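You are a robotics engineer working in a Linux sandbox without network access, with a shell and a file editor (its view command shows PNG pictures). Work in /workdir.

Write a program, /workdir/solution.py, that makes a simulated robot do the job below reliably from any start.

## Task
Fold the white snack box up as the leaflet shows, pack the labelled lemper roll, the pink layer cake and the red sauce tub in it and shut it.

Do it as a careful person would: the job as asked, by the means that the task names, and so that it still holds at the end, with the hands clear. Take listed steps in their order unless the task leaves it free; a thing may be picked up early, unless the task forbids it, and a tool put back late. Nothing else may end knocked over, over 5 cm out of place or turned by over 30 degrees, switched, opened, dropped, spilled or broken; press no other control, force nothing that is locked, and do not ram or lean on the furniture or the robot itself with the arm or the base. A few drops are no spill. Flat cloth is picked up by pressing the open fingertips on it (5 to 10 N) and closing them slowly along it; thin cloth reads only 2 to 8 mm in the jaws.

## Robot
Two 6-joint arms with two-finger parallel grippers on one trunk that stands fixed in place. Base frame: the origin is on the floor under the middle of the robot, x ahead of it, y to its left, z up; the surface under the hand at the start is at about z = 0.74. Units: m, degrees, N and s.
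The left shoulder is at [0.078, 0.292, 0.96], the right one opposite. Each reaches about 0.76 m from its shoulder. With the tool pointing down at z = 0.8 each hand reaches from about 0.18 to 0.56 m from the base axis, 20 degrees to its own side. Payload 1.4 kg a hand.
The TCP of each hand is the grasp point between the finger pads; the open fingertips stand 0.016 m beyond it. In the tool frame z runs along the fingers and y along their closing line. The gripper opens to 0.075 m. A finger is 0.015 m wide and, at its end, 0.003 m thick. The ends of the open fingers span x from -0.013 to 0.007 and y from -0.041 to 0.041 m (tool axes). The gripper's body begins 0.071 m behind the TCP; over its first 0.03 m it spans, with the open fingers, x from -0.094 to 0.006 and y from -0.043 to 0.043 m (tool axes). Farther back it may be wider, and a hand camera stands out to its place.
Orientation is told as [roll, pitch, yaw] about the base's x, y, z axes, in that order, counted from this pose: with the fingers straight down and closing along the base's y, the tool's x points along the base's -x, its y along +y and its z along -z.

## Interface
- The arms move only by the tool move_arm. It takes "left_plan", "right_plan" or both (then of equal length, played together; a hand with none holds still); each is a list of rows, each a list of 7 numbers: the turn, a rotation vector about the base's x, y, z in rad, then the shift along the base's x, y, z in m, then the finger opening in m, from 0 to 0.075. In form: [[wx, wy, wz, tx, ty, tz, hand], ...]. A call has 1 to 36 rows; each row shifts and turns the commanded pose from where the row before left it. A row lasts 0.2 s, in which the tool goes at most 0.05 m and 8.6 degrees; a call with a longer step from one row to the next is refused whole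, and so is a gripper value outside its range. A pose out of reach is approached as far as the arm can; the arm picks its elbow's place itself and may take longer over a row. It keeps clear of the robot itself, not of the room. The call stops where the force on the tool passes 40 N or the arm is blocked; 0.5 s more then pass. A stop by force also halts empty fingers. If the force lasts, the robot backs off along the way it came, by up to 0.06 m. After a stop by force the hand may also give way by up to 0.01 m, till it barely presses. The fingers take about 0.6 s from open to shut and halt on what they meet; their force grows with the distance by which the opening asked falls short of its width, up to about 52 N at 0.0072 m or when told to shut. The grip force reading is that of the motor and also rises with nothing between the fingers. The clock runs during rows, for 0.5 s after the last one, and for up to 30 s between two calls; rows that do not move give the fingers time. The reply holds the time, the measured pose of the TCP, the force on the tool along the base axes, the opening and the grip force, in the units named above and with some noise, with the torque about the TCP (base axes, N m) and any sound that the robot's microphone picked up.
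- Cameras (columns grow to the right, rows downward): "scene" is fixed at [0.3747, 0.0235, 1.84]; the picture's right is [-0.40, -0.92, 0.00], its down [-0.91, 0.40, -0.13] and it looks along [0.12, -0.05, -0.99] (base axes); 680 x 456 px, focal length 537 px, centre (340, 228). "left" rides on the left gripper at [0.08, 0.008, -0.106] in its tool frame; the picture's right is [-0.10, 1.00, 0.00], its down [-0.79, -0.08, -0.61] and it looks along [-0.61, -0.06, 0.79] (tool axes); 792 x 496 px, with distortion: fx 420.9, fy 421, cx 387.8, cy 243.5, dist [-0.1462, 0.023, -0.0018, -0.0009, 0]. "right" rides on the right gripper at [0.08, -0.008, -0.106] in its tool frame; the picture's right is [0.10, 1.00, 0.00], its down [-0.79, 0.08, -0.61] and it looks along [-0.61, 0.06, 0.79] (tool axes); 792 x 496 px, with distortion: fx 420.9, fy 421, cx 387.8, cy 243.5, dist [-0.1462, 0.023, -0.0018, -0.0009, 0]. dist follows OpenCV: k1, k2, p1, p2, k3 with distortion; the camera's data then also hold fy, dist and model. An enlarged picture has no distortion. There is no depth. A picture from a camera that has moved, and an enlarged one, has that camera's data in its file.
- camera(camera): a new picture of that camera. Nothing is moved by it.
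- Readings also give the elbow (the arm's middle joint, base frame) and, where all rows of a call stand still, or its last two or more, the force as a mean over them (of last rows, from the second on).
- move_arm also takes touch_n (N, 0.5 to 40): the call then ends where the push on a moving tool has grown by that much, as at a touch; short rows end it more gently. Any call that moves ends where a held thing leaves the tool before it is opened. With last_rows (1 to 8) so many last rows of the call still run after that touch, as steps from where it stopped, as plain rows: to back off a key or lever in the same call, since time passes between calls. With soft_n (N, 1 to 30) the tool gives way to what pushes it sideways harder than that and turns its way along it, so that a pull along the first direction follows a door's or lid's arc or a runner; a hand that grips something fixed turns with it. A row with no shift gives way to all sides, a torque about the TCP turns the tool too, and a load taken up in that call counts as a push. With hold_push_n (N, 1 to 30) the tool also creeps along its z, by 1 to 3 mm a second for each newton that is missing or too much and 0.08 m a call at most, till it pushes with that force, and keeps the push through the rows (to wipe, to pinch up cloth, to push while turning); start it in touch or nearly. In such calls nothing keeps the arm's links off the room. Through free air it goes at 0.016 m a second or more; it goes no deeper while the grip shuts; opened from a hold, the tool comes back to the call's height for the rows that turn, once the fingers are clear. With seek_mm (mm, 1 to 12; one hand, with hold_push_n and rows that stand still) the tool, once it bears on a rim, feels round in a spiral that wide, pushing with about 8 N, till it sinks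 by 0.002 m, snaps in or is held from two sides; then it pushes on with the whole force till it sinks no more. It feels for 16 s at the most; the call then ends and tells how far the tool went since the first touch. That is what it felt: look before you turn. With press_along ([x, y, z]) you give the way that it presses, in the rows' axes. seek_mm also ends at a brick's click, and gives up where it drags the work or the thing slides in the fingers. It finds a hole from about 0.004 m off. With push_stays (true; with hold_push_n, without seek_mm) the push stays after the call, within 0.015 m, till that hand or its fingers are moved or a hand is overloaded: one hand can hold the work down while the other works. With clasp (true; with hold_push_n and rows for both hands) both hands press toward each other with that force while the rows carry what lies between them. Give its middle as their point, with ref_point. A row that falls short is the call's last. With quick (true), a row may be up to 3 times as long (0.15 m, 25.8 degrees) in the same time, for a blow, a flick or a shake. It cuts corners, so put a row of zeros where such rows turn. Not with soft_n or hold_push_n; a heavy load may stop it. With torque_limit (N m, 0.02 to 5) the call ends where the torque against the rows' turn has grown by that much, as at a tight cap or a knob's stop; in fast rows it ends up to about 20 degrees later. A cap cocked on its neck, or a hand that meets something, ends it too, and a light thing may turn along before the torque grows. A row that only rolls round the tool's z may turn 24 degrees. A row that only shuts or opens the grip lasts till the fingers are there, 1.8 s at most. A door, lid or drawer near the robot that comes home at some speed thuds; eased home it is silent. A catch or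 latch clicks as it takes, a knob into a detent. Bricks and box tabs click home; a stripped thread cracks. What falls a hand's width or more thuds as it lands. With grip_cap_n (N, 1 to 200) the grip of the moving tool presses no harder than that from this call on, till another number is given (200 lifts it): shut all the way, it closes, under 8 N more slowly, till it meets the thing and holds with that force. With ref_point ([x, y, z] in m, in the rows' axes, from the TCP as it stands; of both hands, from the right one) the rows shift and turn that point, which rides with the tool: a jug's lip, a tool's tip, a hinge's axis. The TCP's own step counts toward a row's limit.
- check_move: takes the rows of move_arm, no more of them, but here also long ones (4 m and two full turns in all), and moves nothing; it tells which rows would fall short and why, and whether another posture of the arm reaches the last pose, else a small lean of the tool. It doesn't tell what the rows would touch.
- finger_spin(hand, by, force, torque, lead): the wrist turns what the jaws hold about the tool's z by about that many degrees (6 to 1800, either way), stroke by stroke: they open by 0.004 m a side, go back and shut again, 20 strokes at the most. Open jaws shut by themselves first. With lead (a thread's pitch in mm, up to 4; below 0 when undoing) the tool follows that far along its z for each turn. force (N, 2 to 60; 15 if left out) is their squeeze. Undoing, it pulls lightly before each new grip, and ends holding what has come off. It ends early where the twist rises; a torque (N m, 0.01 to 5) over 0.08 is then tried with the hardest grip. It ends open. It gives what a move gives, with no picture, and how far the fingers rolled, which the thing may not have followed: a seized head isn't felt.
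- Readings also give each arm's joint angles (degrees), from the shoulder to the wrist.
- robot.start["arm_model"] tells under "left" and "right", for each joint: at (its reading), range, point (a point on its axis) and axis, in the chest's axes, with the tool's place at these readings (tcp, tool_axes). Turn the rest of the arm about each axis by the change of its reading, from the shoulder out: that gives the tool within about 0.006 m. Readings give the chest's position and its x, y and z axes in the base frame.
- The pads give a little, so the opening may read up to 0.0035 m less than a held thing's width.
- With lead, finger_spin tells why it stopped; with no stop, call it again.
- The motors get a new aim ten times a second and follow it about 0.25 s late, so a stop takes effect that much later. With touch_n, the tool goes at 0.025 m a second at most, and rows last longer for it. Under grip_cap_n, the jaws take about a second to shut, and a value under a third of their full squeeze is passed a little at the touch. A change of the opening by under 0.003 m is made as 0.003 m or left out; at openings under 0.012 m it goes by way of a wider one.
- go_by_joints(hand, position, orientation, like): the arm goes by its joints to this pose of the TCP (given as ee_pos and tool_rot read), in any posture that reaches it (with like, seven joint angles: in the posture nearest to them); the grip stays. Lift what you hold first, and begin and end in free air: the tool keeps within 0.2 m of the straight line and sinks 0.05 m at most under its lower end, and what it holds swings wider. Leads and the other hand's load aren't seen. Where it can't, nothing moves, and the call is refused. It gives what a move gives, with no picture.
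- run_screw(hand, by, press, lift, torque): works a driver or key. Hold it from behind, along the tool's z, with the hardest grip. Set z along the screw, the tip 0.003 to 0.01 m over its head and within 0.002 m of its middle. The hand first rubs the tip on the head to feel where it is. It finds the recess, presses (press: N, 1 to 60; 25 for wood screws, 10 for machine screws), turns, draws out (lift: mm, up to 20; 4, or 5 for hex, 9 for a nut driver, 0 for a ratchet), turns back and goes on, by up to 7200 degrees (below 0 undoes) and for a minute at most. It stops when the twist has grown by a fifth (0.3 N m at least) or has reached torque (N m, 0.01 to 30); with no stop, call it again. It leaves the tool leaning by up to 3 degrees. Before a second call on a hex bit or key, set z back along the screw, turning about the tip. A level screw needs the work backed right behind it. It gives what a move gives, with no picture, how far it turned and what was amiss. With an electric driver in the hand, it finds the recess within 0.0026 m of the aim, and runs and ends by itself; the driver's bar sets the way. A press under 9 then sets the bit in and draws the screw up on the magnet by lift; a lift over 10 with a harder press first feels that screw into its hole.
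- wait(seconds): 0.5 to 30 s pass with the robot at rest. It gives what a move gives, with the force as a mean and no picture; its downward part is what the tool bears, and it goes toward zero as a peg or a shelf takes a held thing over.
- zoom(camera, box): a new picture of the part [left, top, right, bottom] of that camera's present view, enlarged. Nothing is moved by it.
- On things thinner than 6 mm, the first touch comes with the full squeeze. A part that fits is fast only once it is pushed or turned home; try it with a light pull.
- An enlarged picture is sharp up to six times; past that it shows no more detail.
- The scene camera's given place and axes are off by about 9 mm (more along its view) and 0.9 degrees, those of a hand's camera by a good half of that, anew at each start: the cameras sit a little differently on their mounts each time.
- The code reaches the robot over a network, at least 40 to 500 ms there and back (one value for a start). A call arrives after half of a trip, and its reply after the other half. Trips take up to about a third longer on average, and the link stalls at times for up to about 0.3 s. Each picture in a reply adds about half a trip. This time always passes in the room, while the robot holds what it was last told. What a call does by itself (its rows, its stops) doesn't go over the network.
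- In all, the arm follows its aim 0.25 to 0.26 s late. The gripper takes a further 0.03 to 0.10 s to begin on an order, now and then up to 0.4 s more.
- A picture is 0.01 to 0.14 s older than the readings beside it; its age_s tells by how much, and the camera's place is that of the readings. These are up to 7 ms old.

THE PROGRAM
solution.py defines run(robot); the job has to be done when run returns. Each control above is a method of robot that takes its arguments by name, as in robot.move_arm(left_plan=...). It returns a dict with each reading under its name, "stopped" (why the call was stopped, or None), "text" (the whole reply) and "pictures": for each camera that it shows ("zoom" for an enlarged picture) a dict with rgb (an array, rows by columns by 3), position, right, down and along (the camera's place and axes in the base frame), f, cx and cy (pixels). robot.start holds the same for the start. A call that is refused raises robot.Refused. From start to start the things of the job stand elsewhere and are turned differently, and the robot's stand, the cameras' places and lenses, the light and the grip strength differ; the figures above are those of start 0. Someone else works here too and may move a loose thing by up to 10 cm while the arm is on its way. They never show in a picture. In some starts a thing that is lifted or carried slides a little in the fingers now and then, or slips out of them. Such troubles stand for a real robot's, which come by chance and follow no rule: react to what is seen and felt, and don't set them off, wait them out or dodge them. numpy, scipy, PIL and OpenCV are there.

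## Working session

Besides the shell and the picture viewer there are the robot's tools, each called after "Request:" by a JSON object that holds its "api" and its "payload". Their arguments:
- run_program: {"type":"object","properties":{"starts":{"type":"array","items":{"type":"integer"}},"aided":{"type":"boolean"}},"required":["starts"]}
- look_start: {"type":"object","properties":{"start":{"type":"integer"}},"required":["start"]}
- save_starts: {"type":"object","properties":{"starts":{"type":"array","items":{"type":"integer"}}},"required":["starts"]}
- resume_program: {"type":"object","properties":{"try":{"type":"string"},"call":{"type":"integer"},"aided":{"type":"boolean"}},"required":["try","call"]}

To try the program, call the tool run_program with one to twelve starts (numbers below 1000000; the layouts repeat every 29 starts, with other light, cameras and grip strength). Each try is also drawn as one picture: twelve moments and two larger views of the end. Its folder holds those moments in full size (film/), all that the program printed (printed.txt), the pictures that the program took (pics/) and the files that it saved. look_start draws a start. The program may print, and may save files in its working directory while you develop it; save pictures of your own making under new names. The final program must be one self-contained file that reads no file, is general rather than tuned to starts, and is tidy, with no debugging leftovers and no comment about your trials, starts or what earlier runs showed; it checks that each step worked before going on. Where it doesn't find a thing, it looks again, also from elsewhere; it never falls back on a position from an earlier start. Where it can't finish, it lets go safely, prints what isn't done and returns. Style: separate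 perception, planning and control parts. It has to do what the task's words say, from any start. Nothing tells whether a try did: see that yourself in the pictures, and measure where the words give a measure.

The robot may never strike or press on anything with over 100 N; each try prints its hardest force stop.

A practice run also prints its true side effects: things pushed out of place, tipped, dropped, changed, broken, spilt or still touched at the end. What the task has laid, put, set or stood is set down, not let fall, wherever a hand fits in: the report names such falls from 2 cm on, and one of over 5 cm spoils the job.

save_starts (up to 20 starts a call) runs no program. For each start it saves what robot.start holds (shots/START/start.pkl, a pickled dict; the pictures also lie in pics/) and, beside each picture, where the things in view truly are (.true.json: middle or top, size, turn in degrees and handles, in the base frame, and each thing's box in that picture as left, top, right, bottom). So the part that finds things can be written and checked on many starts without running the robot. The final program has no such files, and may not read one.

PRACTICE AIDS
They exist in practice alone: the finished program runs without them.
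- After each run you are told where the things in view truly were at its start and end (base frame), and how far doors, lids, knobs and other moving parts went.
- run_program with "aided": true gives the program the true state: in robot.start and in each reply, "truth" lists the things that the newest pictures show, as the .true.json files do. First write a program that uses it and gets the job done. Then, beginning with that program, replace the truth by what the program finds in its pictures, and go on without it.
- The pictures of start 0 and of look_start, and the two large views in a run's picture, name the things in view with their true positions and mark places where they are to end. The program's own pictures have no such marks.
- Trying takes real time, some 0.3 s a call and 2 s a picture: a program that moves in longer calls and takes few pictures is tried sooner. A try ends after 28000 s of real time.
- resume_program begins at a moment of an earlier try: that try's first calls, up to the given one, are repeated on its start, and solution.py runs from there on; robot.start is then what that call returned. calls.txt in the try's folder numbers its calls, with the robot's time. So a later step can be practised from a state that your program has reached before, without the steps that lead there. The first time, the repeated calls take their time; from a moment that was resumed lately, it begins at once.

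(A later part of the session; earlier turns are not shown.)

```bash
cd /workdir && cat tools/build.py && wc -l src/*.py && cat src/e_control.py src/f_senses.py
```

```text
import glob,sys
text=''.join(open(f).read() for f in sorted(glob.glob('/workdir/src/*.py')))
open('/workdir/solution.py' if sys.argv[1:]==['final'] else '/workdir/dev/core.py','w').write(text)
   156 src/a_math.py
   242 src/b_model.py
   520 src/c_vision.py
   711 src/d_plan.py
   169 src/e_control.py
   104 src/f_senses.py
   636 src/g_job.py
  2538 total


# ----------------------------------------------------------------------------
# Control
# ----------------------------------------------------------------------------
class Stopped(Setback):
    """The robot ended a move early."""


class Arms:
    """Moves the soft arms: a force is made by commanding a pose beyond the one that the hand is to have."""

    def __init__(self, robot, estimate):
        self.robot, self.estimate, self.reading = robot, estimate, robot.start
        self.command, self.aim, self.clicks = {}, {}, 0
        self.adrift = set(HANDS)
        for hand in HANDS:
            self.anchor(hand, self.reading[hand + '_opening'])

    def joints(self, hand):
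        return inverse(hand, np.array(self.reading[hand + '_ee_pos']), from_rpy(self.reading[hand + '_tool_rot']))

    def opening(self, hand):
        return self.reading[hand + '_opening']

    def grip_force(self, hand):
        return self.reading[hand + '_grip_force']

    def anchor(self, hand, opening):
        """Takes the pose of a hand that touches nothing as its command."""
        q = self.joints(hand)
        self.command[hand] = q
        self.aim[hand] = aim_of(hand, q + self.estimate.joint_error(hand, q), opening)

    def spring_torques(self, hand):
        return JOINT_STIFFNESS * (self.command[hand] - self.joints(hand))

    def actual(self, hand):
        """The present aim with the place, axes and force that the hand truly has."""
        q, aim, torques = self.joints(hand), self.aim[hand], self.spring_torques(hand)
        p, R, joints, axes = arm_links(hand, q + self.estimate.joint_error(hand, q) - JOINT_GIVE * torques)
        point = p + R @ aim.offset
        trust = vec(1, 1, 1, 4, 4, 4)
        force = np.linalg.lstsq(np.cross(axes, point - joints) * trust[:, None], torques * trust, rcond=None)[0]
        return aim.but(point=point, axes=R, force=force)

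    def lag(self, hand):
        """Where the hand truly is, as seen from its aim."""
        return self.actual(hand).point - self.aim[hand].point

    def command_for(self, hand, aim):
        """The joint angles to ask for; an aim just beyond the arm's range is approached as far as may be."""
        close = []
        for near in drawn_in(hand, aim):
            q = near.joints(hand)
            if q is not None:
                q = near.command(hand, q) - self.estimate.joint_error(hand, q)
            if joint_margin(q) > 0:
                return q
            close += [q] if joint_margin(q) > -6 else []
        if not close:
            raise Setback('a pose is out of reach of the %s hand' % hand)
        return np.clip(close[0], JOINT_RANGE[:, 0] + 0.005, JOINT_RANGE[:, 1] - 0.005)

    def follow(self, paths, pace=0.012, **options):
        """Leads hands through their lists of aims in step, by at most `pace` metres of command a row."""
        count = max(len(path) for path in paths.values())
        stations = {hand: [self.aim[hand]] + path + path[-1:] * (count - len(path)) for hand, path in paths.items()}
        steps = {hand: [] for hand in paths}
        for i in range(count):
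            ends = {hand: (steps[hand][-1][1] if steps[hand] else self.command[hand],
                           self.command_for(hand, stations[hand][i + 1])) for hand in paths}
            rows = max(self.rows_between(hand, *ends[hand], pace) for hand in paths)
            for hand in paths:
                a, b = stations[hand][i:i + 2]
                slack = ends[hand][0] - self.command_for(hand, a)
                for share in np.linspace(0, 1, rows + 1)[1:]:
                    aim = a.towards(b, share)
                    steps[hand].append((aim, self.command_for(hand, aim) + slack * (1 - share)))
        self.play(steps, **options)

    def swing(self, paths, pace=0.04):
        """Takes hands through their lists of aims in free air, straight by the joints."""
        count = max(len(path) for path in paths.values())
        steps = {hand: [(self.aim[hand], self.command[hand])] for hand in paths}
        for i in range(count):
            aims = {hand: path[min(i, len(path) - 1)] for hand, path in paths.items()}
            ends = {hand: (steps[hand][-1][1], self.command_for(hand, aims[hand])) for hand in paths}
            rows = max(self.rows_between(hand, *ends[hand], pace) for hand in paths)
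            for hand, (a, b) in ends.items():
                steps[hand] += [(aims[hand], a + (b - a) * share) for share in np.linspace(0, 1, rows + 1)[1:]]
        self.play({hand: way[1:] for hand, way in steps.items()})

    @staticmethod
    def rows_between(hand, a, b, pace):
        poses = [forward(hand, a + (b - a) * share) for share in np.linspace(0, 1, 7)]
        shift = max(np.linalg.norm(v[0] - u[0]) for u, v in zip(poses, poses[1:]))
        twist = max(np.linalg.norm(log_rot(v[1] @ u[1].T)) for u, v in zip(poses, poses[1:]))
        return int(np.ceil(6 * max(shift / pace, np.degrees(twist) / min(7.0, 500 * pace), 0.01)))

    def play(self, steps, in_order=lambda: True, **options):
        """Sends lists of (aim, commanded joints) to the robot, a row each. Where something leaves the fingers, they go
        on if all is still `in_order`."""
        done, lapses = 0, 0
        while done < max(map(len, steps.values())):
            idle = {hand: [(self.aim[hand], self.command[hand])] * max(map(len, steps.values())) for hand in HANDS}
            ways = {hand: way[done:done + 36] for hand, way in steps.items()}
            plans = {hand + '_plan': self.rows(hand, way) for hand, way in ways.items()}
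            stop = self.ask(self.robot.move_arm, **plans, **options)
            self.aim.update({hand: way[-1][0] for hand, way in ways.items()})
            if stop:
                if 'left the tool' not in stop or lapses > 5 or not in_order():
                    raise Stopped(stop)
                row = done + int(re.search(r'row (\d+)', stop).group(1)) - 1
                steps, done, lapses = self.rejoined({**idle, **steps}, row), 0, lapses + 1
                continue
            self.command.update({hand: way[-1][1] for hand, way in ways.items()})
            if 'out of reach' in self.reading['text']:
                self.adrift.update(steps)
                raise Setback('a pose was out of reach')
            done += 36

    def rows(self, hand, way):
        poses = [forward(hand, q) for q in [self.command[hand]] + [q for _, q in way]]
        return [[float(v) for v in (*log_rot(b[1] @ a[1].T), *(b[0] - a[0]), aim.opening)]
                for a, b, (aim, _) in zip(poses, poses[1:], way)]

    def ask(self, control, **arguments):
        """Makes a call and tells why it was stopped, if it was. A stop makes the measured poses the commands of both hands."""
        try:
            self.reading = control(**arguments)
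        except self.robot.Refused as refusal:
            raise Setback('the robot refused a move (%s)' % refusal)
        self.clicks += self.reading['text'].count('click')
        if self.reading['stopped']:
            self.command, self.adrift = {hand: self.joints(hand) for hand in HANDS}, set(HANDS)
        return self.reading['stopped']

    def wait(self, seconds):
        if self.ask(self.robot.wait, seconds=seconds):
            raise Stopped(self.reading['stopped'])

    def settle(self, hand):
        """Friction leaves a free hand short of its aim; asking for as much more brings it there."""
        q, aim = self.joints(hand), self.aim[hand]
        position, axes = forward(hand, q + self.estimate.joint_error(hand, q))
        self.follow({hand: [aim.shifted(np.clip(aim.point - position - axes @ aim.offset, -0.005, 0.005))]})

    def escape(self, hand, opening):
        """Opens the fingers and lifts the hand straight up, wherever it is."""
        rows = [[0, 0, 0, 0, 0, rise, opening] for rise in [0] * 3 + [0.02] * 6]
        self.ask(self.robot.move_arm, **{hand + '_plan': rows})
        self.anchor(hand, opening)
        self.adrift.add(hand)

    def rejoined(self, steps, row):
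        """The steps from a row on, after rows that lead there from the present commands."""
        count = max(self.rows_between(hand, self.command[hand], way[row][1], 0.02) for hand, way in steps.items())
        return {hand: [(way[row][0], self.command[hand] + (way[row][1] - self.command[hand]) * k / count)
                       for k in range(1, count)] + way[row:] for hand, way in steps.items()}

    def realign(self, hand):
        """A stop leaves the robot's command known only roughly; a move to an absolute pose in free air mends that."""
        if hand in self.adrift or np.linalg.norm(self.lag(hand)) > 0.025:
            position, axes = forward(hand, self.command[hand])
            if self.ask(self.robot.go_by_joints, hand=hand, position=position.tolist(), orientation=to_rpy(axes).tolist(),
                        like=self.reading[hand + '_joint angles']):
                raise Stopped(self.reading['stopped'])
            self.adrift.discard(hand)


# ----------------------------------------------------------------------------
# Looking
# ----------------------------------------------------------------------------
NEAR_SEARCH = WIDE_SEARCH[1:]
FINE_SEARCH = ((8, (4, 3, 2)), WIDE_SEARCH[-1])


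class Eyes:
    """Takes pictures and feeds them to the estimate."""

    def __init__(self, robot, arms):
        self.robot, self.arms, self.estimate = robot, arms, arms.estimate
        self.scene = self.wrap(robot.start['pictures']['scene'], 'scene')
        self.white, self.tabletop = {}, Tabletop()

    def wrap(self, picture, camera):
        view = View(picture, camera, {h: self.arms.joints(h) for h in HANDS}, {h: self.arms.opening(h) for h in HANDS})
        self.estimate.aim_view(view)
        return view

    def view(self, camera):
        return self.wrap(self.robot.camera(camera=camera)['pictures'][camera], camera)

    def close_up(self, points):
        """An enlarged picture from the scene camera that takes in the points."""
        self.estimate.aim_view(self.scene)
        pixels, size = self.scene.project(points)[0], self.scene.size
        half = size * np.clip(((np.ptp(pixels, axis=0) + 24) / size).max(), 0.17, 1.0) / 2
        middle = np.clip((pixels.min(0) + pixels.max(0)) / 2, half, size - half)
        box = [int(v) for v in (*(middle - half), *(middle + half))]
        return self.wrap(self.robot.zoom(camera='scene', box=box)['pictures']['zoom'], 'scene')

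    def shadow(self, hand, aim):
        """The share of the work's area that an arm at an aim hides from the scene camera."""
        area = self.scene.cover([WORK_PLACE.centre + cuboid((-0.16, 0.22), (-0.26, 0.26), (0,))])
        return self.scene.cover(robot_pieces(hand, aim.joints(hand), aim.opening), 5)[area].mean()

    def box_view(self):
        return self.close_up(carton_points(self.estimate.carton()))

    def refine(self, view, search=NEAR_SEARCH, least=0.55):
        hidden = self.estimate.robot_cover(view)
        fit = self.estimate.fit_carton(view, hidden, self.estimate.x, search)
        if fit is None or fit.score < least:
            return None
        self.estimate.accept(fit)
        if view.camera not in self.white and fit.weight.sum() > 40:
            self.white[view.camera] = card_colour(view, hidden, self.estimate.carton())
        return fit

    def search_box(self, view, twists, least=0.55):
        """Looks for the box all over a view, turned by any of the twists."""
        found = find_carton(view, self.estimate.robot_cover(view), self.estimate.carton(), twists)
        if found is None:
            return None
        known = self.estimate.x.copy(), self.estimate.cov.copy()
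        self.estimate.expect_place(found.centre, found.yaw, 0.02, 4)
        fit = self.refine(view, FINE_SEARCH if view.camera == 'scene' else WIDE_SEARCH, least)
        if fit is None:
            self.estimate.x, self.estimate.cov = known
        return fit

    def measure_bend(self, view, crease, low, high):
        """Finds a crease's angle within a range; None where the view doesn't show it."""
        angles = np.arange(low, high + 0.1, 1.0)
        evidence = self.estimate.scan_bend(view, self.estimate.robot_cover(view), crease, angles)
        if evidence.max() < 2:
            return None
        self.estimate.expect_bend(crease, angles[evidence.argmax()], 3)
        self.refine(view, least=0.45)
        return self.estimate.carton().bends[crease]

    def measure_by_outline(self, view, crease, low, high):
        """Finds a crease's angle within a range from the carton's outline against the table."""
        angles = np.arange(high, low - 0.1, -2.0)
        return angles[self.estimate.scan_outline(view, self.tints(view), self.estimate.robot_cover(view), crease, angles).argmax()]

    def shows_card(self, corners):
        """Whether mostly card is seen within a patch of the table that should be bare."""
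        view = self.close_up(corners)
        patch = view.cover([corners]) & ~self.estimate.robot_cover(view)
        return self.tints(view)['pale'][patch].sum() > 0.6 * patch.sum() + 50

    def tints(self, view):
        return tint_masks(view, self.white.get(view.camera, np.percentile(view.rgb, 92, axis=(0, 1))))

    def map_table(self, views):
        for view in views:
            hidden = self.estimate.robot_cover(view)
            self.tabletop.add(view, self.tints(view), hidden)
        self.tabletop.conclude(self.estimate.carton())

    def colour_share(self, view, snack):
        """The share of a snack's outline that a view shows in the snack's own colour."""
        inside = view.cover([snack.placed(snack.body)]) & ~self.estimate.robot_cover(view)
        return self.tints(view)[snack.colour][inside].sum() / (inside.sum() + 1)

    def spot(self, view, snack, in_place=False):
        """A snack as a view shows it, and how well it fits."""
        hidden = self.estimate.robot_cover(view)
        card = view.cover(self.estimate.carton().pieces(), 2)
        return find_snack(view, self.tints(view), hidden, card, snack, self.tabletop, in_place)
```

```bash
cd /workdir && cat src/g_job.py
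```

```text
# ----------------------------------------------------------------------------
# The job
# ----------------------------------------------------------------------------
class Job:
    def __init__(self, robot):
        self.estimate = Estimate()
        self.arms = Arms(robot, self.estimate)
        self.eyes = Eyes(robot, self.arms)
        self.tabletop, self.bench = self.eyes.tabletop, None
        self.loose, self.packed, self.missed, self.holding = {}, {}, [], set()
        self.homes = {hand: raised_aim(hand) if self.eyes.shadow(hand, rest_aim(hand)) > 0.3 else rest_aim(hand) for hand in HANDS}

    @property
    def carton(self):
        return self.estimate.carton()

    def note(self, text):
        pass

    def persist(self, step, *args, tries=5):
        """Does a step; after a setback clears the hands and does it again."""
        for left in reversed(range(tries)):
            try:
                return step(*args)
            except Setback as setback:
                self.note('setback: %s' % setback)
                self.clear_hands(keep_hold=left == tries - 1)
                if not left:
                    raise
                print('Trying again, for %s.' % setback)

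    # Moving the hands

    def obstacles(self, but=None):
        snacks = [snack.points() for name, snack in self.loose.items() if name != but]
        return np.vstack([carton_points(self.carton, ('base',)), self.tabletop.obstacles()] + snacks)

    def travel(self, hand, goal):
        arms, other = self.arms, OTHER[hand]
        obstacles = np.vstack([self.obstacles(), piece_points(robot_pieces(other, arms.joints(other), arms.opening(other)))])
        arms.swing({hand: plan_travel(hand, arms.aim[hand], goal, obstacles)})
        arms.realign(hand)

    def retire(self, *hands, to=None):
        for hand in hands:
            goal = to(hand) if to else self.homes[hand]
            if np.linalg.norm(self.arms.aim[hand].point - goal.point) > 0.005:
                self.travel(hand, goal)

    def let_up(self, *hands, back=0.03):
        aims = {hand: self.arms.aim[hand] for hand in hands}
        self.arms.follow({hand: [aim.relaxed(), aim.withdrawn(back)] for hand, aim in aims.items()}, pace=0.02)

    def press(self, hand, aims):
        """Pushes as hard as the aims ask, or as the robot's force limit allows."""
        try:
            self.arms.follow({hand: aims})
        except Stopped:
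            self.arms.follow({hand: [aims[-1].relaxed()], OTHER[hand]: [self.arms.aim[OTHER[hand]]]})

    def take(self, hand, grip, opening, back, rise=0.0):
        """Comes in along the fingers and shuts them on card."""
        self.travel(hand, grip.but(opening=opening).withdrawn(back).shifted(rise * Z))
        if not self.holding:
            self.confirm_box()
        self.arms.follow({hand: [grip.relaxed().but(opening=opening)]}, pace=0.02)
        self.shut_on_card(hand, [grip.relaxed(), grip], 35)

    def shut_on_card(self, hand, aims, force=25):
        self.arms.follow({hand: aims}, grip_cap_n=force)
        self.check_card(hand)

    def check_card(self, hand):
        if self.arms.opening(hand) < 0.0012:
            raise Setback('the %s hand does not have the card' % hand)

    def let_go(self, hand, opening=0.02, back=0.06, rise=0.015):
        aim = self.arms.aim[hand].relaxed()
        opened = aim.but(opening=opening)
        self.holding.discard(hand)
        self.arms.follow({hand: [aim] + [opened] * 3 + [opened.withdrawn(back).shifted(rise * Z)]}, pace=0.02)

    def clear_hands(self, keep_hold):
        """The hands stop pushing, open, draw back from where they truly are and go to rest."""
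        kept = {hand for hand in self.holding if keep_hold and self.arms.opening(hand) > 0.0012}
        if self.holding and not kept and max(self.carton.bends['inner', side] for side in HAND_AT) < 45:
            self.estimate.expect_bend('front', 61, 5)
        for hand in sorted(set(HANDS) - kept, key=lambda hand: (hand in self.holding, hand)):
            now = self.arms.actual(hand).relaxed()
            if np.linalg.norm(now.point - self.homes[hand].point) > 0.03:
                now = now.but(opening=min(self.arms.opening(hand) + 0.014, OPEN))
                way = [now] * 4 + [aim for aim in (now.withdrawn(0.04), now.withdrawn(0.09)) if reach_margin(hand, [aim]) > 2]
                try:
                    self.arms.follow({hand: way}, pace=0.02)
                    self.retire(hand)
                except Setback:
                    self.arms.escape(hand, now.opening)
                    self.retire(hand)
        self.holding = kept

    # Finding things

    def views_from_elsewhere(self, *scene_views):
        """Ever more views of the table, for as long as they are asked for; hands that hold the box stay."""
        free = [hand for hand in HANDS if hand not in self.holding]
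        for from_afar, from_near in ((None, rest_aim), (lookout_aim, lookout_aim)):
            self.retire(*free, to=from_afar)
            yield from (look() for look in scene_views)
            self.retire(*free, to=from_near)
            yield from (self.eyes.view(hand) for hand in free)

    def find_box(self, twists=range(-36, 37, 6), least=0.55):
        for view in self.views_from_elsewhere(lambda: self.eyes.view('scene')):
            if self.eyes.search_box(view, twists, least):
                self.eyes.refine(self.eyes.box_view(), least=least)
                return view
        raise Setback('the box is not to be seen')

    def look_at_box(self, shift=0.006, twist=2, least=0.4):
        self.estimate.doubt_place(shift, twist)
        if self.carton.bends['back'] > 45:
            self.estimate.doubt_bends(['lid', 'flap', ('wing', 1), ('wing', -1)], 1)
        if not self.eyes.refine(self.eyes.box_view(), least=least):
            self.find_box(least=least)
        self.note('looked')

    def confirm_box(self):
        """Makes sure that the box, which no hand holds, has stayed in its place."""
        planned = self.carton
        self.estimate.doubt_place(0.003, 1)
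        if not (self.eyes.refine(self.eyes.box_view(), least=0.42) and self.carton.near(planned, 0.007, 3)):
            raise Setback('the box is not where it was')

    def check_bend(self, view, crease, least, most):
        """Measures a crease; one that the view doesn't show is taken to be as expected."""
        angle = self.eyes.measure_bend(view, crease, 0, most)
        self.note('measured %s %s' % (crease, angle))
        if angle is not None and angle < least:
            raise Setback('a panel has sprung back to %.0f degrees' % angle)

    def find_snacks(self, snacks):
        """Looks round each snack's last place, then all over the table."""
        def area(x, y, half):
            return lambda: self.eyes.close_up(vec(x, y, TABLE) + cuboid((-half, half), (-half, half), (0,)))

        areas = [area(*self.loose[snack.name].foot[:2], 0.13) for snack in snacks if snack.name in self.loose]
        best = {snack.name: (None, 0.3) for snack in snacks}
        for view in self.views_from_elsewhere(*areas, *(area(0.46, y, 0.25) for y in (0.22, -0.38, -0.05))):
            for snack in snacks:
                best[snack.name] = max(best[snack.name], self.eyes.spot(view, snack.at(TABLE * Z, 0)), key=lambda pair: pair[1])
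            if min(score for _, score in best.values()) > 0.5:
                break
        for name, (snack, _) in best.items():
            if snack is None:
                raise Setback('the %s is not to be seen' % name)
            self.loose[name] = snack
        self.note('snacks %s' % [float(round(score, 2)) for _, score in best.values()])

    def calibrate(self, count):
        """Each hand's camera looks at the flat blank, which shows where the hand truly is."""
        views = []
        for hand in HANDS:
            for aim in plan_survey(hand, self.carton)[:count]:
                self.travel(hand, aim)
                view = self.eyes.view(hand)
                if self.estimate.mount_spread(hand) > 0.002:
                    self.estimate.learn_mount(view)
                views += [view] if self.eyes.refine(view, WIDE_SEARCH) else []
            self.retire(hand)
        return views

    def survey(self):
        first = [self.eyes.wrap(self.eyes.robot.start['pictures'][hand], hand) for hand in HANDS]
        for view in first:
            self.estimate.learn_mount(view)
        self.arms.swing({hand: [self.homes[hand]] for hand in HANDS})
        views = [self.eyes.scene, self.find_box(range(0, 360, 6))] + self.calibrate(3)
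        self.retire(*HANDS, to=rest_aim)
        self.eyes.map_table(views + [self.eyes.view(hand) for hand in HANDS])
        side = 1 if cosd(self.carton.yaw) < 0 else -1
        self.bench = Bench(side, self.tabletop.overrun(Bench(side, 0).flat))
        self.find_snacks(SNACKS)

    # Moving the snacks

    def pick(self, snack, grip):
        """Comes down on a snack in steps, looking again before each, and gives it as it was gripped."""
        hand, arms = grip.hand, self.arms
        self.travel(hand, grip.approach(snack)[0])
        for step, tolerance in ((1, 0.03), (2, 0.015)):
            seen, score = self.eyes.spot(self.eyes.view(hand), snack, in_place=True)
            twist = 0 if seen is None or snack.round else wrap(seen.yaw - snack.yaw, 180)
            self.note('seen %.2f' % score)
            if score < 0.3 or np.linalg.norm(seen.foot - snack.foot) > tolerance or abs(twist) > 25:
                raise Setback('the %s is not where it was' % snack.name)
            snack = self.loose[snack.name] = snack.at(seen.foot, snack.yaw + twist)
            arms.follow({hand: [grip.approach(snack)[step]]})
        arms.settle(hand)
        arms.follow({hand: [grip.shut(snack)] * 10}, grip_cap_n=snack.squeeze)
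        self.note('gripped')
        self.check_grip(snack, grip)
        return snack

    def has(self, snack, grip):
        """The fingers are as wide as the snack, and they feel it or the hand's camera sees it between them."""
        hand, arms = grip.hand, self.arms
        self.note('has force %.1f share %.2f' % (arms.grip_force(hand), self.eyes.colour_share(self.eyes.view(hand), grip.held(snack, arms.actual(hand)))))
        return abs(arms.opening(hand) - grip.width(snack)) < 0.012 and (
            arms.grip_force(hand) > 0.8 or self.eyes.colour_share(self.eyes.view(hand), grip.held(snack, arms.actual(hand))) > 0.15)

    def check_grip(self, snack, grip):
        if not self.has(snack, grip):
            raise Setback('the %s is not in the fingers' % snack.name)

    def carry(self, grip, stations):
        """Fingers that are told to shut keep their grip under a lower cap, but don't squeeze anew as soft food gives."""
        snack = stations[0]
        self.arms.follow({grip.hand: [aim for _, aim in grip.carry(stations)]}, pace=0.015, in_order=lambda: self.has(snack, grip),
                         grip_cap_n=snack.squeeze * (1 if grip.by_ends(snack) else 0.5))

    def set_down(self, snack, grip):
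        hand = grip.hand
        self.arms.follow({hand: [self.arms.aim[hand].but(force=-1.5 * Z)]})
        self.note('set down')
        self.let_go(hand, grip.width(snack) + 0.007, HOVER, 0)

    def put_back(self, grip, stations):
        """After a setback a snack that is still in the fingers goes back the way it came."""
        self.arms.wait(2)
        if self.has(stations[0], grip):
            way, now = grip.carry(stations), self.arms.actual(grip.hand).relaxed()
            reached = int(np.argmin([np.linalg.norm(aim.point - now.point) for _, aim in way]))
            self.arms.aim[grip.hand] = now.but(opening=way[0][1].opening)
            self.carry(grip, [snack for snack, _ in way[reached::-1]] + stations[:1])
            self.set_down(stations[0], grip)

    def move(self, grip, stations, halts, check=lambda: None):
        """Picks a snack and takes it through its stations; at those numbered in `halts` the grip and more are checked."""
        self.missed.append(stations[0].foot)
        snack = self.pick(stations[0], grip)
        stations = [snack] + stations[1:]
        try:
            for first, last in zip((0,) + halts, halts):
                self.carry(grip, stations[first:last + 1])
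                self.check_grip(snack, grip)
                check()
            self.carry(grip, stations[halts[-1]:])
        except Setback:
            self.note('trouble')
            self.put_back(grip, stations)
            raise
        self.set_down(snack, grip)
        self.loose[snack.name] = stations[-1]
        self.missed.pop()

    def misses(self, snack):
        """How many moves have failed from the place where a snack stands; each rules out the grip that was tried."""
        return sum(np.linalg.norm(foot - snack.foot) < 0.02 for foot in self.missed)

    def park(self, name):
        """Moves a snack that is in the way, or that could not be packed as it stands."""
        self.find_box()
        self.find_snacks([self.loose[name]])
        snack, obstacles = self.loose[name], self.obstacles(but=name)
        swept = swept_points(self.carton, self.bench, self.tabletop)
        if crowding(snack.foot, swept, []) > 0.008 or not any(packing_grips(snack, obstacles)):
            self.move_aside(snack, swept)

    def move_aside(self, snack, swept):
        others = [other for other in self.loose.values() if other is not snack]
        plan = plan_parking(snack, others, swept, self.tabletop, self.obstacles(but=snack.name), self.misses(snack))
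        if plan is None:
            raise Setback('the %s cannot be moved aside' % snack.name)
        self.move(*plan, halts=(2,))
        parked = self.loose[snack.name]
        self.find_snacks([parked])
        if np.linalg.norm(self.loose[snack.name].foot - parked.foot) > 0.04:
            raise Setback('the %s is not where it was put' % snack.name)

    def make_room(self):
        for snack in SNACKS:
            self.persist(self.park, snack.name)

    def lies_in_box(self, name):
        self.find_snacks([self.loose[name]])
        return (abs(self.carton.local(self.loose[name].foot))[:2] < (85, 55)).all()

    def way_into_box(self, name):
        """The plan for packing a snack; one that allows none as it stands is first put where it does."""
        for _ in range(3):
            snack = self.loose[name]
            plan = plan_packing(snack, self.carton, self.obstacles(but=name), self.misses(snack))
            if plan:
                return plan
            self.move_aside(snack, carton_points(self.carton))
        raise Setback('there is no way to get the %s into the box' % name)

    def pack(self, name):
        self.look_at_box()
        if not self.carton.near(WORK_PLACE, 0.03, 9):
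            self.fetch_box()
        if not self.lies_in_box(name):
            self.move(*self.way_into_box(name), halts=(3, 4), check=self.confirm_box)
            self.retire(*HANDS)
            self.look_at_box()
            if not self.lies_in_box(name):
< truncated lines 309-332 >
...carton.towards(way[max(map(len, strokes.values())) - 1], FOLLOWS)
            self.estimate.expect_place(end.centre, end.yaw, 0.02, 6)
        raise Setback('the blank does not follow the fingers')

    def lay_out(self):
        """Leaves the flat blank at its place on the bench, with room round it."""
        self.make_room()
        if not self.carton.near(self.bench.flat, 0.014, 4):
            self.bring_blank()
            self.make_room()
        self.calibrate(5)
        self.look_at_box()

    # Folding

    def tip_base(self, hand, hold):
        """With the back wall held flat, the base is raised and let down again; gives the tilt that it keeps."""
        side, arms = self.bench.side, self.arms
        push = self.carton.axes[:, 1]
        self.estimate.flat = 'back'
        for squeeze in (9.5, 10.5, 11.5, 11.5):
            self.travel(hand, plan_raising(self.carton, side, squeeze)[0].relaxed().shifted(0.02 * Z - 0.007 * push))
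            self.estimate.doubt_place(0.003, 1)
            self.eyes.refine(self.eyes.view(hand))
            aims, down = plan_raising(self.carton, side, squeeze), -2.4 * Z * (self.carton.bends['back'] < 2)
            arms.follow({hand: [aims[0].shifted(-0.006 * push).but(force=down), aims[0].but(force=5 * push + down)]}, pace=0.007)
            self.note('edge')
            arms.follow({hand: aims, OTHER[hand]: plan_counter(hold, aims)})
            arms.wait(2)
            self.note('raised')
            off = [aims[-1].relaxed(), aims[-1].relaxed().shifted(-0.09 * push)]
            arms.follow({hand: off, OTHER[hand]: [hold]}, pace=0.02)
            arms.follow({hand: [front_grip(self.carton.bent({'back': 22}), side, -92, 0.05, 23).withdrawn(0.06)]}, pace=0.03)
            tilt = self.eyes.measure_bend(self.eyes.view(hand), 'back', 0, 45)
            self.note('tilt %s' % tilt)
            if tilt is not None and tilt > 18.5:
                return tilt
        self.estimate.flat = 'base'
        raise Setback('the base did not come up')

    def raise_walls(self):
        """Folds the back wall and the front wall, and turns the box with its front toward the robot."""
        bench, side, arms = self.bench, self.bench.side, self.arms
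        self.look_at_box()
        if not self.carton.near(bench.flat, 0.025, 7):
            self.lay_out()
        hand, holder, hold = HAND_AT[-side], HAND_AT[side], back_wall_hold(self.carton, side)
        self.travel(holder, hold.withdrawn(0.03))
        self.confirm_box()
        arms.follow({holder: [hold.relaxed(), hold]})
        tilt = self.tip_base(hand, hold)
        around = front_grip(self.carton, side, -92, 0.05, max(45 - tilt, 0))
        grip = front_grip(self.carton.bent({'back': 45}), side)
        arms.follow({hand: [around.withdrawn(0.04), around, grip.but(opening=0.012)]})
        self.shut_on_card(hand, [grip])
        self.estimate.expect_bend('back', 45, 3)
        self.let_up(holder)
        self.retire(holder)
        self.note('pinched')
        arms.follow({hand: plan_overfolding(self.carton, bench)}, pace=0.02)
        arms.wait(15)
        self.note('overfolded')
        self.check_card(hand)
        arms.follow({hand: plan_front_wall(bench)}, pace=0.02)
        arms.wait(10)
        self.note('front bent')
        eased = bench.turned.bent({'front': 76})
        arms.follow({hand: plan_turning(bench) + [front_grip(eased, side)]}, pace=0.02)
        self.note('turned')
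        self.check_card(hand)
        self.let_go(hand, 0.03, 0.11, 0)
        self.estimate.flat = 'base'
        self.estimate.expect_place(eased.centre, eased.yaw, 0.012, 4)
        self.estimate.expect_bend('front', 68, 5)
        self.estimate.expect_bend('back', 67, 5)
        self.estimate.doubt_bends(['lid'], 2)
        self.retire(hand)
        self.look_at_box()
        self.check_bend(self.eyes.box_view(), 'back', 40, 90)

    def take_box(self, side):
        """A hand takes the box, which no hand holds, and brings it to its place."""
        self.look_at_box()
        self.take(HAND_AT[side], box_hold(self.carton, side).relaxed(), 0.03, 0.055, 0.015)
        self.arms.follow({HAND_AT[side]: plan_squaring(self.carton, side)}, pace=0.015)
        self.estimate.expect_place(WORK_PLACE.centre, WORK_PLACE.yaw, 0.006, 2)
        self.estimate.expect_bend('front', 89, 2)
        self.holding.add(HAND_AT[side])

    def fetch_box(self):
        """Brings the walled box back to its place from wherever it has got to."""
        side = -1 if self.carton.centre[1] > 0 else 1
        self.take_box(side)
        self.let_go(HAND_AT[side])
        self.retire(HAND_AT[side])
        self.look_at_box()

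    def hold_box(self, side):
        """The hand of one side comes to hold the box, and the other hand is free."""
        hand = HAND_AT[side]
        if not self.holding:
            self.look_at_box()
            if self.carton.bends['inner', side] > 45 and not self.carton.near(WORK_PLACE, 0.03, 9):
                self.fetch_box()
            self.take_box(side)
        elif hand not in self.holding:
            self.take(hand, box_hold(self.carton, side), 0.026, 0.055, 0.015)
            self.holding.add(hand)
        if OTHER[hand] in self.holding:
            self.let_go(OTHER[hand])
        self.look_at_box()

    def release_box(self):
        for hand in sorted(self.holding):
            self.let_go(hand)
        self.retire(*HANDS)

    def work(self, hand, aims, **options):
        """One hand goes through its aims while the other holds the box against it."""
        holder = OTHER[hand]
        hold = self.arms.aim[holder]
        self.arms.follow({hand: aims + aims[-1:], holder: plan_bracing(hold, aims) + [hold]}, **options)
        self.check_card(holder)

    def fold_ear(self, ear, side):
        self.hold_box(-side)
        hand, carton = HAND_AT[side], self.carton
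        if ear == 'front ear':
            aims = plan_front_ear(carton, side)
            self.travel(hand, aims[0].withdrawn(0.06))
        else:
            aims = plan_back_ear(carton, side)
            self.travel(hand, aims[0].shifted(0.05 * side * carton.axes[:, 0] + 0.01 * Z))
            self.estimate.expect_bend('back', 57, 5)
        self.work(hand, aims)
        self.estimate.expect_bend((ear, side), 93, 5)
        self.note(ear)
        self.check_bend(self.eyes.view(hand) if ear == 'front ear' else self.eyes.box_view(), (ear, side), 60, 125)

    def right_back_wall(self, side):
        self.hold_box(-side)
        hand, aims = HAND_AT[side], plan_righting(self.carton, side)
        self.travel(hand, aims[0])
        self.arms.follow({hand: aims[1:]}, pace=0.015)
        self.estimate.expect_bend('back', 80, 3)
        self.eyes.measure_bend(self.eyes.box_view(), 'back', 60, 95)

    def roll_side_wall(self, side):
        """The holder tips the box about a line on its own side, so that a finger gets under the free edge."""
        self.hold_box(-side)
        hand, holder, arms, carton = HAND_AT[side], HAND_AT[-side], self.arms, self.carton
        pivot = 98 if carton.bends['inner', -side] > 45 else 150
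        aims, hold, out = plan_side_wall(carton, side), arms.aim[holder], side * carton.axes[:, 0]
        under = aims[0].relaxed()
        self.travel(hand, under.shifted(0.035 * out + 0.01 * Z))
        arms.follow({holder: [hold.relaxed(), hold.relaxed().turned(carton.at(-pivot * side, 0), carton.axes[:, 1], -8 * side)]})
        self.note('tilted')
        arms.follow({hand: [under.shifted(0.03 * out), under]})
        arms.follow({hand: aims[:1], holder: [hold.relaxed(), hold]})
        self.work(hand, aims[1:])
        self.note('laid over lag %.0f' % (arms.lag(hand)[2] * 1e3))
        beside = np.array([carton.at(side * x, y) for x in (150, 220) for y in (-45, 45)])
        if arms.lag(hand)[2] < -0.003 and self.eyes.shows_card(beside):
            raise Setback('the finger missed the edge of a side wall')
        arms.follow({hand: plan_tuck(carton, side)})
        self.note('tucked')
        heard = arms.clicks
        for force in (25, 35, 50):
            arms.follow({hand: [arms.aim[hand].relaxed().but(opening=0.0)] * 3}, grip_cap_n=force)
            if arms.opening(hand) < 0.0115:
                break
        self.note('shut %d' % force)
        if arms.opening(hand) < 0.005:
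            raise Setback('a side wall is not between the fingers')
        arms.follow({hand: [side_hold(carton, side, 0.0, 0)]}, grip_cap_n=25)
        for _ in range(5):
            clicked = arms.clicks >= heard + 2
            self.press(hand, [side_hold(carton, side, 0.0, 16)] * 3)
            self.press(hand, [side_hold(carton, side, 0.013, press) for press in (16, 26, 26)])
            self.note('press')
            if clicked:
                break
        if arms.clicks == heard:
            raise Setback('the tabs of a side wall did not click home')
        arms.follow({hand: [side_hold(carton, side, 0.013, 8), side_hold(carton, side, 0.0, 8)]}, grip_cap_n=20)
        for crease in ('outer', 'rim', 'inner', 'front ear', 'back ear'):
            self.estimate.expect_bend((crease, side), 90, 1)
        for wall in ('front', 'back'):
            self.estimate.expect_bend(wall, 88, 2)
        self.holding.add(hand)
        self.note('clicks %d' % (arms.clicks - heard))

    def fold_flap(self, side):
        self.hold_box(-side)
        hand, aims = HAND_AT[side], plan_flap(self.carton, side)
        self.take(hand, aims[0].relaxed(), 0.06, 0.04)
        self.work(hand, aims[:4])
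        self.note('flap turned')
        self.work(hand, aims[4:] + aims[-1:] * 5, pace=0.008)
        self.note('flap pushed')
        self.work(hand, [aims[-2].relaxed(), aims[-2].relaxed().shifted(0.02 * Z).withdrawn(0.06)])
        self.estimate.expect_bend('flap', 62, 2)

    def fold_wing(self, side):
        """The wing has come round if the fingers then shut on two layers of card."""
        hand = HAND_AT[side]
        for peak in (6.7, 7.5, 8.3):
            self.hold_box(-side)
            push, squeeze, leave = plan_wing(self.carton, side, peak)
            self.travel(hand, push[0].withdrawn(0.04))
            self.work(hand, push)
            self.note('wing pushed')
            self.work(hand, squeeze, grip_cap_n=20)
            self.note('wing squeezed')
            folded = self.arms.opening(hand) > 0.0048
            self.work(hand, leave)
            self.estimate.expect_bend(('wing', side), *((90, 2) if folded else (15, 12)))
            if folded:
                return
        raise Setback('a wing of the lid did not come round')

    def set_fork(self, side):
        """The fingers get astride the flap's crease, with the flap folded far enough to pass the front wall."""
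        hand = HAND_AT[side]
        for lead in (0.7, 1.4, 0.0):
            self.travel(hand, plan_fork_entry(self.carton, side, 0)[0].withdrawn(0.02))
            self.estimate.doubt_bends(['lid', 'flap'], 3)
            self.eyes.refine(self.eyes.view(hand), least=0.4)
            self.note('looked')
            aims = plan_fork_entry(self.carton, side, lead)
            self.work(hand, aims)
            self.note('entered lag %s' % (self.arms.lag(hand) @ self.carton.axes * 1e3).round())
            if np.linalg.norm(self.arms.lag(hand)) < 0.04:
                self.work(hand, [lid_fork(self.carton, side, self.carton.bends['lid'] + 4)])
                self.note('astride lag %s' % (self.arms.lag(hand) @ self.carton.axes * 1e3).round())
                if abs(self.arms.lag(hand)[2] + 0.004) < 0.016 and self.arms.opening(hand) < FORK + 0.004:
                    return
            self.work(hand, [self.arms.actual(hand).relaxed().but(opening=0.068), aims[0]])
        raise Setback('the flap did not go between the fingers')

    def shut_lid(self, side):
        self.hold_box(-side)
        self.set_fork(side)
        hand, arms, carton, angle = HAND_AT[side], self.arms, self.carton, 54
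        self.let_go(OTHER[hand])
        self.retire(OTHER[hand])
        arms.follow({hand: [lid_fork(carton, side, t) for t in (6, 14, 26, 40, angle)]})
        self.note('lid %d lag %.0f' % (angle, arms.lag(hand)[2] * 1e3))
        if arms.lag(hand)[2] > 0.015:
            raise Setback('the lid does not go down')
        for _ in range(6):
            now = arms.actual(hand)
            spare = (now.point[2] - abs(now.axes[2, 1]) * FORK / 2 - TABLE) / MM - 77
            if spare < 3:
                break
            angle += np.clip(spare / 2, 2, 8)
            arms.follow({hand: [lid_fork(carton, side, angle)]})
            self.note('lid %d' % angle)
        aims = plan_shutting(carton, side, 70)
        arms.follow({hand: aims})
        self.note('shutting lag %.0f' % (arms.lag(hand)[2] * 1e3))
        if arms.lag(hand)[2] > 0.01:
            raise Setback('the lid does not go home')
        arms.wait(7)
        arms.follow({hand: [aims[-1].relaxed(), aims[-1].relaxed().shifted(0.08 * Z)]})
        self.retire(hand)
        for crease in ('lid', 'flap'):
            self.estimate.expect_bend(crease, 90, 2)
        self.look_at_box(0.012, 3)
        self.travel(hand, side_lookout(self.carton, side))
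        angle = self.eyes.measure_by_outline(self.eyes.view(hand), 'lid', 30, 92)
        self.note('measured lid %s' % angle)
        self.retire(hand)
        if angle < 82:
            self.estimate.expect_bend('lid', angle, 4)
            raise Setback('the lid has sprung open again')


def job_steps(job):
    """The steps in the leaflet's order. The ears are folded first on the side whose wall is rolled in last."""
    def first():
        return -job.bench.side

    return ([('find the box and the snacks', job.survey), ('lay the blank out', job.lay_out),
             ('raise the front and back walls', job.raise_walls)]
            + [('fold a %s in' % ear, lambda ear=ear, sign=sign: job.fold_ear(ear, sign * first()))
               for sign in (1, -1) for ear in ('back ear', 'front ear')]
            + [('set the back wall upright', lambda: job.right_back_wall(-first())),
               ('roll the first side wall in', lambda: job.roll_side_wall(-first())),
               ('roll the second side wall in', lambda: job.roll_side_wall(first())), ('let the box go', job.release_box)]
            + [('pack the %s' % snack.name, lambda snack=snack: job.pack(snack.name)) for snack in SNACKS]
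            + [('bend the tuck flap', lambda: job.fold_flap(1)), ('bend the right wing', lambda: job.fold_wing(1)),
               ('bend the left wing', lambda: job.fold_wing(-1)), ('shut the lid', lambda: job.shut_lid(-1))])


def run(robot):
    job = Job(robot)
    steps = job_steps(job)
    for index, (_, step) in enumerate(steps):
        try:
            job.persist(step)
        except Setback as setback:
            print('Stopped, for %s. Not done: %s.' % (setback, '; '.join(name for name, _ in steps[index:])))
            return
    print('The box is folded, packed and shut.')
```

```bash
cd /workdir && sed -n 300,340p src/g_job.py && cat src/a_math.py
```

```text
    def pack(self, name):
        self.look_at_box()
        if not self.carton.near(WORK_PLACE, 0.03, 9):
            self.fetch_box()
        if not self.lies_in_box(name):
            self.move(*self.way_into_box(name), halts=(3, 4), check=self.confirm_box)
            self.retire(*HANDS)
            self.look_at_box()
            if not self.lies_in_box(name):
                raise Setback('the %s is not in the box' % name)
        self.packed[name] = self.loose.pop(name)

    # Bringing the blank to the bench

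    def bring_blank(self):
        for _ in range(8):
            self.find_box()
            self.note('blank')
            carton, goal = self.carton, self.bench.flat
            if carton.near(goal, 0.014, 4):
                return
            way = plan_slide_way(carton, carton.towards(goal, 1 / FOLLOWS), self.tabletop)
            strokes = plan_slide(way, self.tabletop)
            if strokes is None:
                way = plan_slide_way(carton, Carton(way[-1].centre, carton.yaw), self.tabletop)
                strokes = plan_drag(way, self.tabletop)
            for hand, aims in strokes.items():
                self.travel(hand, aims[0].withdrawn(0.03))
            self.confirm_box()
            self.arms.follow({hand: [aims[0].relaxed()] + aims for hand, aims in strokes.items()}, pace=0.015)
            self.note('slid')
            self.let_up(*strokes)
            end = carton.towards(way[max(map(len, strokes.values())) - 1], FOLLOWS)
            self.estimate.expect_place(end.centre, end.yaw, 0.02, 6)
        raise Setback('the blank does not follow the fingers')

    def lay_out(self):
        """Leaves the flat blank at its place on the bench, with room round it."""
        self.make_room()
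        if not self.carton.near(self.bench.flat, 0.014, 4):
            self.bring_blank()
import re
from itertools import islice, product

import numpy as np
import cv2
from scipy.spatial import ConvexHull, cKDTree
from scipy.spatial.transform import Rotation

# ----------------------------------------------------------------------------
# Geometry
# ----------------------------------------------------------------------------
MM = 0.001
X, Y, Z = np.eye(3)
HANDS = ('left', 'right')
SIDE = {'left': 1.0, 'right': -1.0}
OTHER = {'left': 'right', 'right': 'left'}
TOOL_DOWN = np.diag([-1.0, 1.0, -1.0])


def vec(*v):
    return np.array(v, float)


def unit(v):
    v = np.asarray(v, float)
    return v / np.linalg.norm(v)


def level(v):
    return v * vec(1, 1, 0)


def bearing(v):
    return np.degrees(np.arctan2(v[1], v[0]))


def sind(a):
    return np.sin(np.radians(a))


def cosd(a):
    return np.cos(np.radians(a))


def wrap(a, period=360.0):
    return (a + period / 2) % period - period / 2


def exp_rot(w):
    return cv2.Rodrigues(np.asarray(w, float))[0]


def log_rot(R):
    return Rotation.from_matrix(R).as_rotvec()


def turn(axis, degrees):
    return exp_rot(np.asarray(axis, float) * np.radians(degrees))


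def rot_x(t):
    c, s = np.cos(t), np.sin(t)
    return np.array([[1.0, 0, 0], [0, c, -s], [0, s, c]])


def rot_y(t):
    c, s = np.cos(t), np.sin(t)
    return np.array([[c, 0, s], [0, 1.0, 0], [-s, 0, c]])


def rot_z(t):
    c, s = np.cos(t), np.sin(t)
    return np.array([[c, -s, 0], [s, c, 0], [0, 0, 1.0]])


def from_rpy(rpy):
    return Rotation.from_euler('xyz', rpy, degrees=True).as_matrix() @ TOOL_DOWN


def to_rpy(R):
    return Rotation.from_matrix(R @ TOOL_DOWN).as_euler('xyz', degrees=True)


def tool_frame(z, x=None, y=None):
    """Tool axes with the fingers along z and the x or y axis as near as may be to the one given."""
    z = unit(z)
    if x is not None:
        x = unit(x - z * np.dot(x, z))
        return np.column_stack([x, np.cross(z, x), z])
    y = unit(y - z * np.dot(y, z))
    return np.column_stack([np.cross(y, z), y, z])


# ----------------------------------------------------------------------------
# The arms: yaw, shoulder, elbow, wrist pitch, wrist yaw, roll
# ----------------------------------------------------------------------------
UPPER_ARM, FOREARM, FOREARM_BEND, WRIST = 0.264, 0.25224, np.radians(13.76), 0.074
WRIST_TO_TCP = vec(0.0443, 0.0, 0.166)
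JOINT_RANGE = np.radians([[-148, 173], [-88, 118], [22, 175], [-88, 88], [2, 178], [-118, 118]])
JOINT_STIFFNESS = vec(80, 80, 80, 10, 10, 10)
JOINT_GIVE = vec(0.0005, 0.0005, 0.0023, 0.009, 0.012, 0.005)
SHOULDER = {hand: vec(0.06, 0.3 * SIDE[hand], 0.96) for hand in HANDS}


def arm_links(hand, q):
    """TCP, tool axes, and a point on and the direction of each joint's axis."""
    s = SIDE[hand]
    p0 = SHOULDER[hand]
    R1 = rot_z(-s * q[0])
    p1 = p0 + 0.02 * R1[:, 0]
    p2 = p1 + UPPER_ARM * (R1 @ rot_y(q[1]))[:, 2]
    p3 = p2 + FOREARM * (R1 @ rot_y(q[1] + q[2] - FOREARM_BEND))[:, 2]
    R4 = R1 @ rot_y(q[1] + q[2] + q[3])
    p4 = p3 + WRIST * R4[:, 2]
    R5 = R4 @ rot_x(-s * (q[4] - np.pi / 2))
    R = R5 @ rot_z(-s * q[5])
    axes = np.array([-s * Z, R1[:, 1], R1[:, 1], R1[:, 1], -s * R4[:, 0], -s * R5[:, 2]])
    return p4 + R @ WRIST_TO_TCP, R, np.array([p0, p1, p2, p3, p4, p4]), axes


def forward(hand, q):
    return arm_links(hand, q)[:2]


def jacobian(hand, q):
    p, _, points, axes = arm_links(hand, q)
    return np.vstack([np.cross(axes, p - points).T, axes.T])


def inverse(hand, p, R):
    s = SIDE[hand]
    w = p - R @ WRIST_TO_TCP - SHOULDER[hand]
    yaw = np.arctan2(w[1], w[0])
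    M = rot_z(-yaw) @ R
    swing = -np.arcsin(np.clip(M[1, 2], -1, 1))
    pitch = np.arctan2(M[0, 2], M[2, 2])
    if pitch < -1.0:
        pitch += 2 * np.pi
    N = rot_x(-swing) @ rot_y(-pitch) @ M
    out = np.hypot(w[0], w[1]) - 0.02 - WRIST * np.sin(pitch)
    up = w[2] - WRIST * np.cos(pitch)
    c = (out ** 2 + up ** 2 - UPPER_ARM ** 2 - FOREARM ** 2) / (2 * UPPER_ARM * FOREARM)
    if abs(c) > 1:
        return None
    bend = np.arccos(c)
    shoulder = np.arctan2(out, up) - np.arctan2(FOREARM * np.sin(bend), UPPER_ARM + FOREARM * c)
    elbow = bend + FOREARM_BEND
    return vec(-s * yaw, shoulder, elbow, pitch - shoulder - elbow, np.pi / 2 - s * swing,
               -s * np.arctan2(N[1, 0], N[0, 0]))


def joint_margin(q):
    """Degrees left to the nearest joint limit; below zero out of reach."""
    if q is None:
        return -99.0
    return np.degrees(min((q - JOINT_RANGE[:, 0]).min(), (JOINT_RANGE[:, 1] - q).min()))
```

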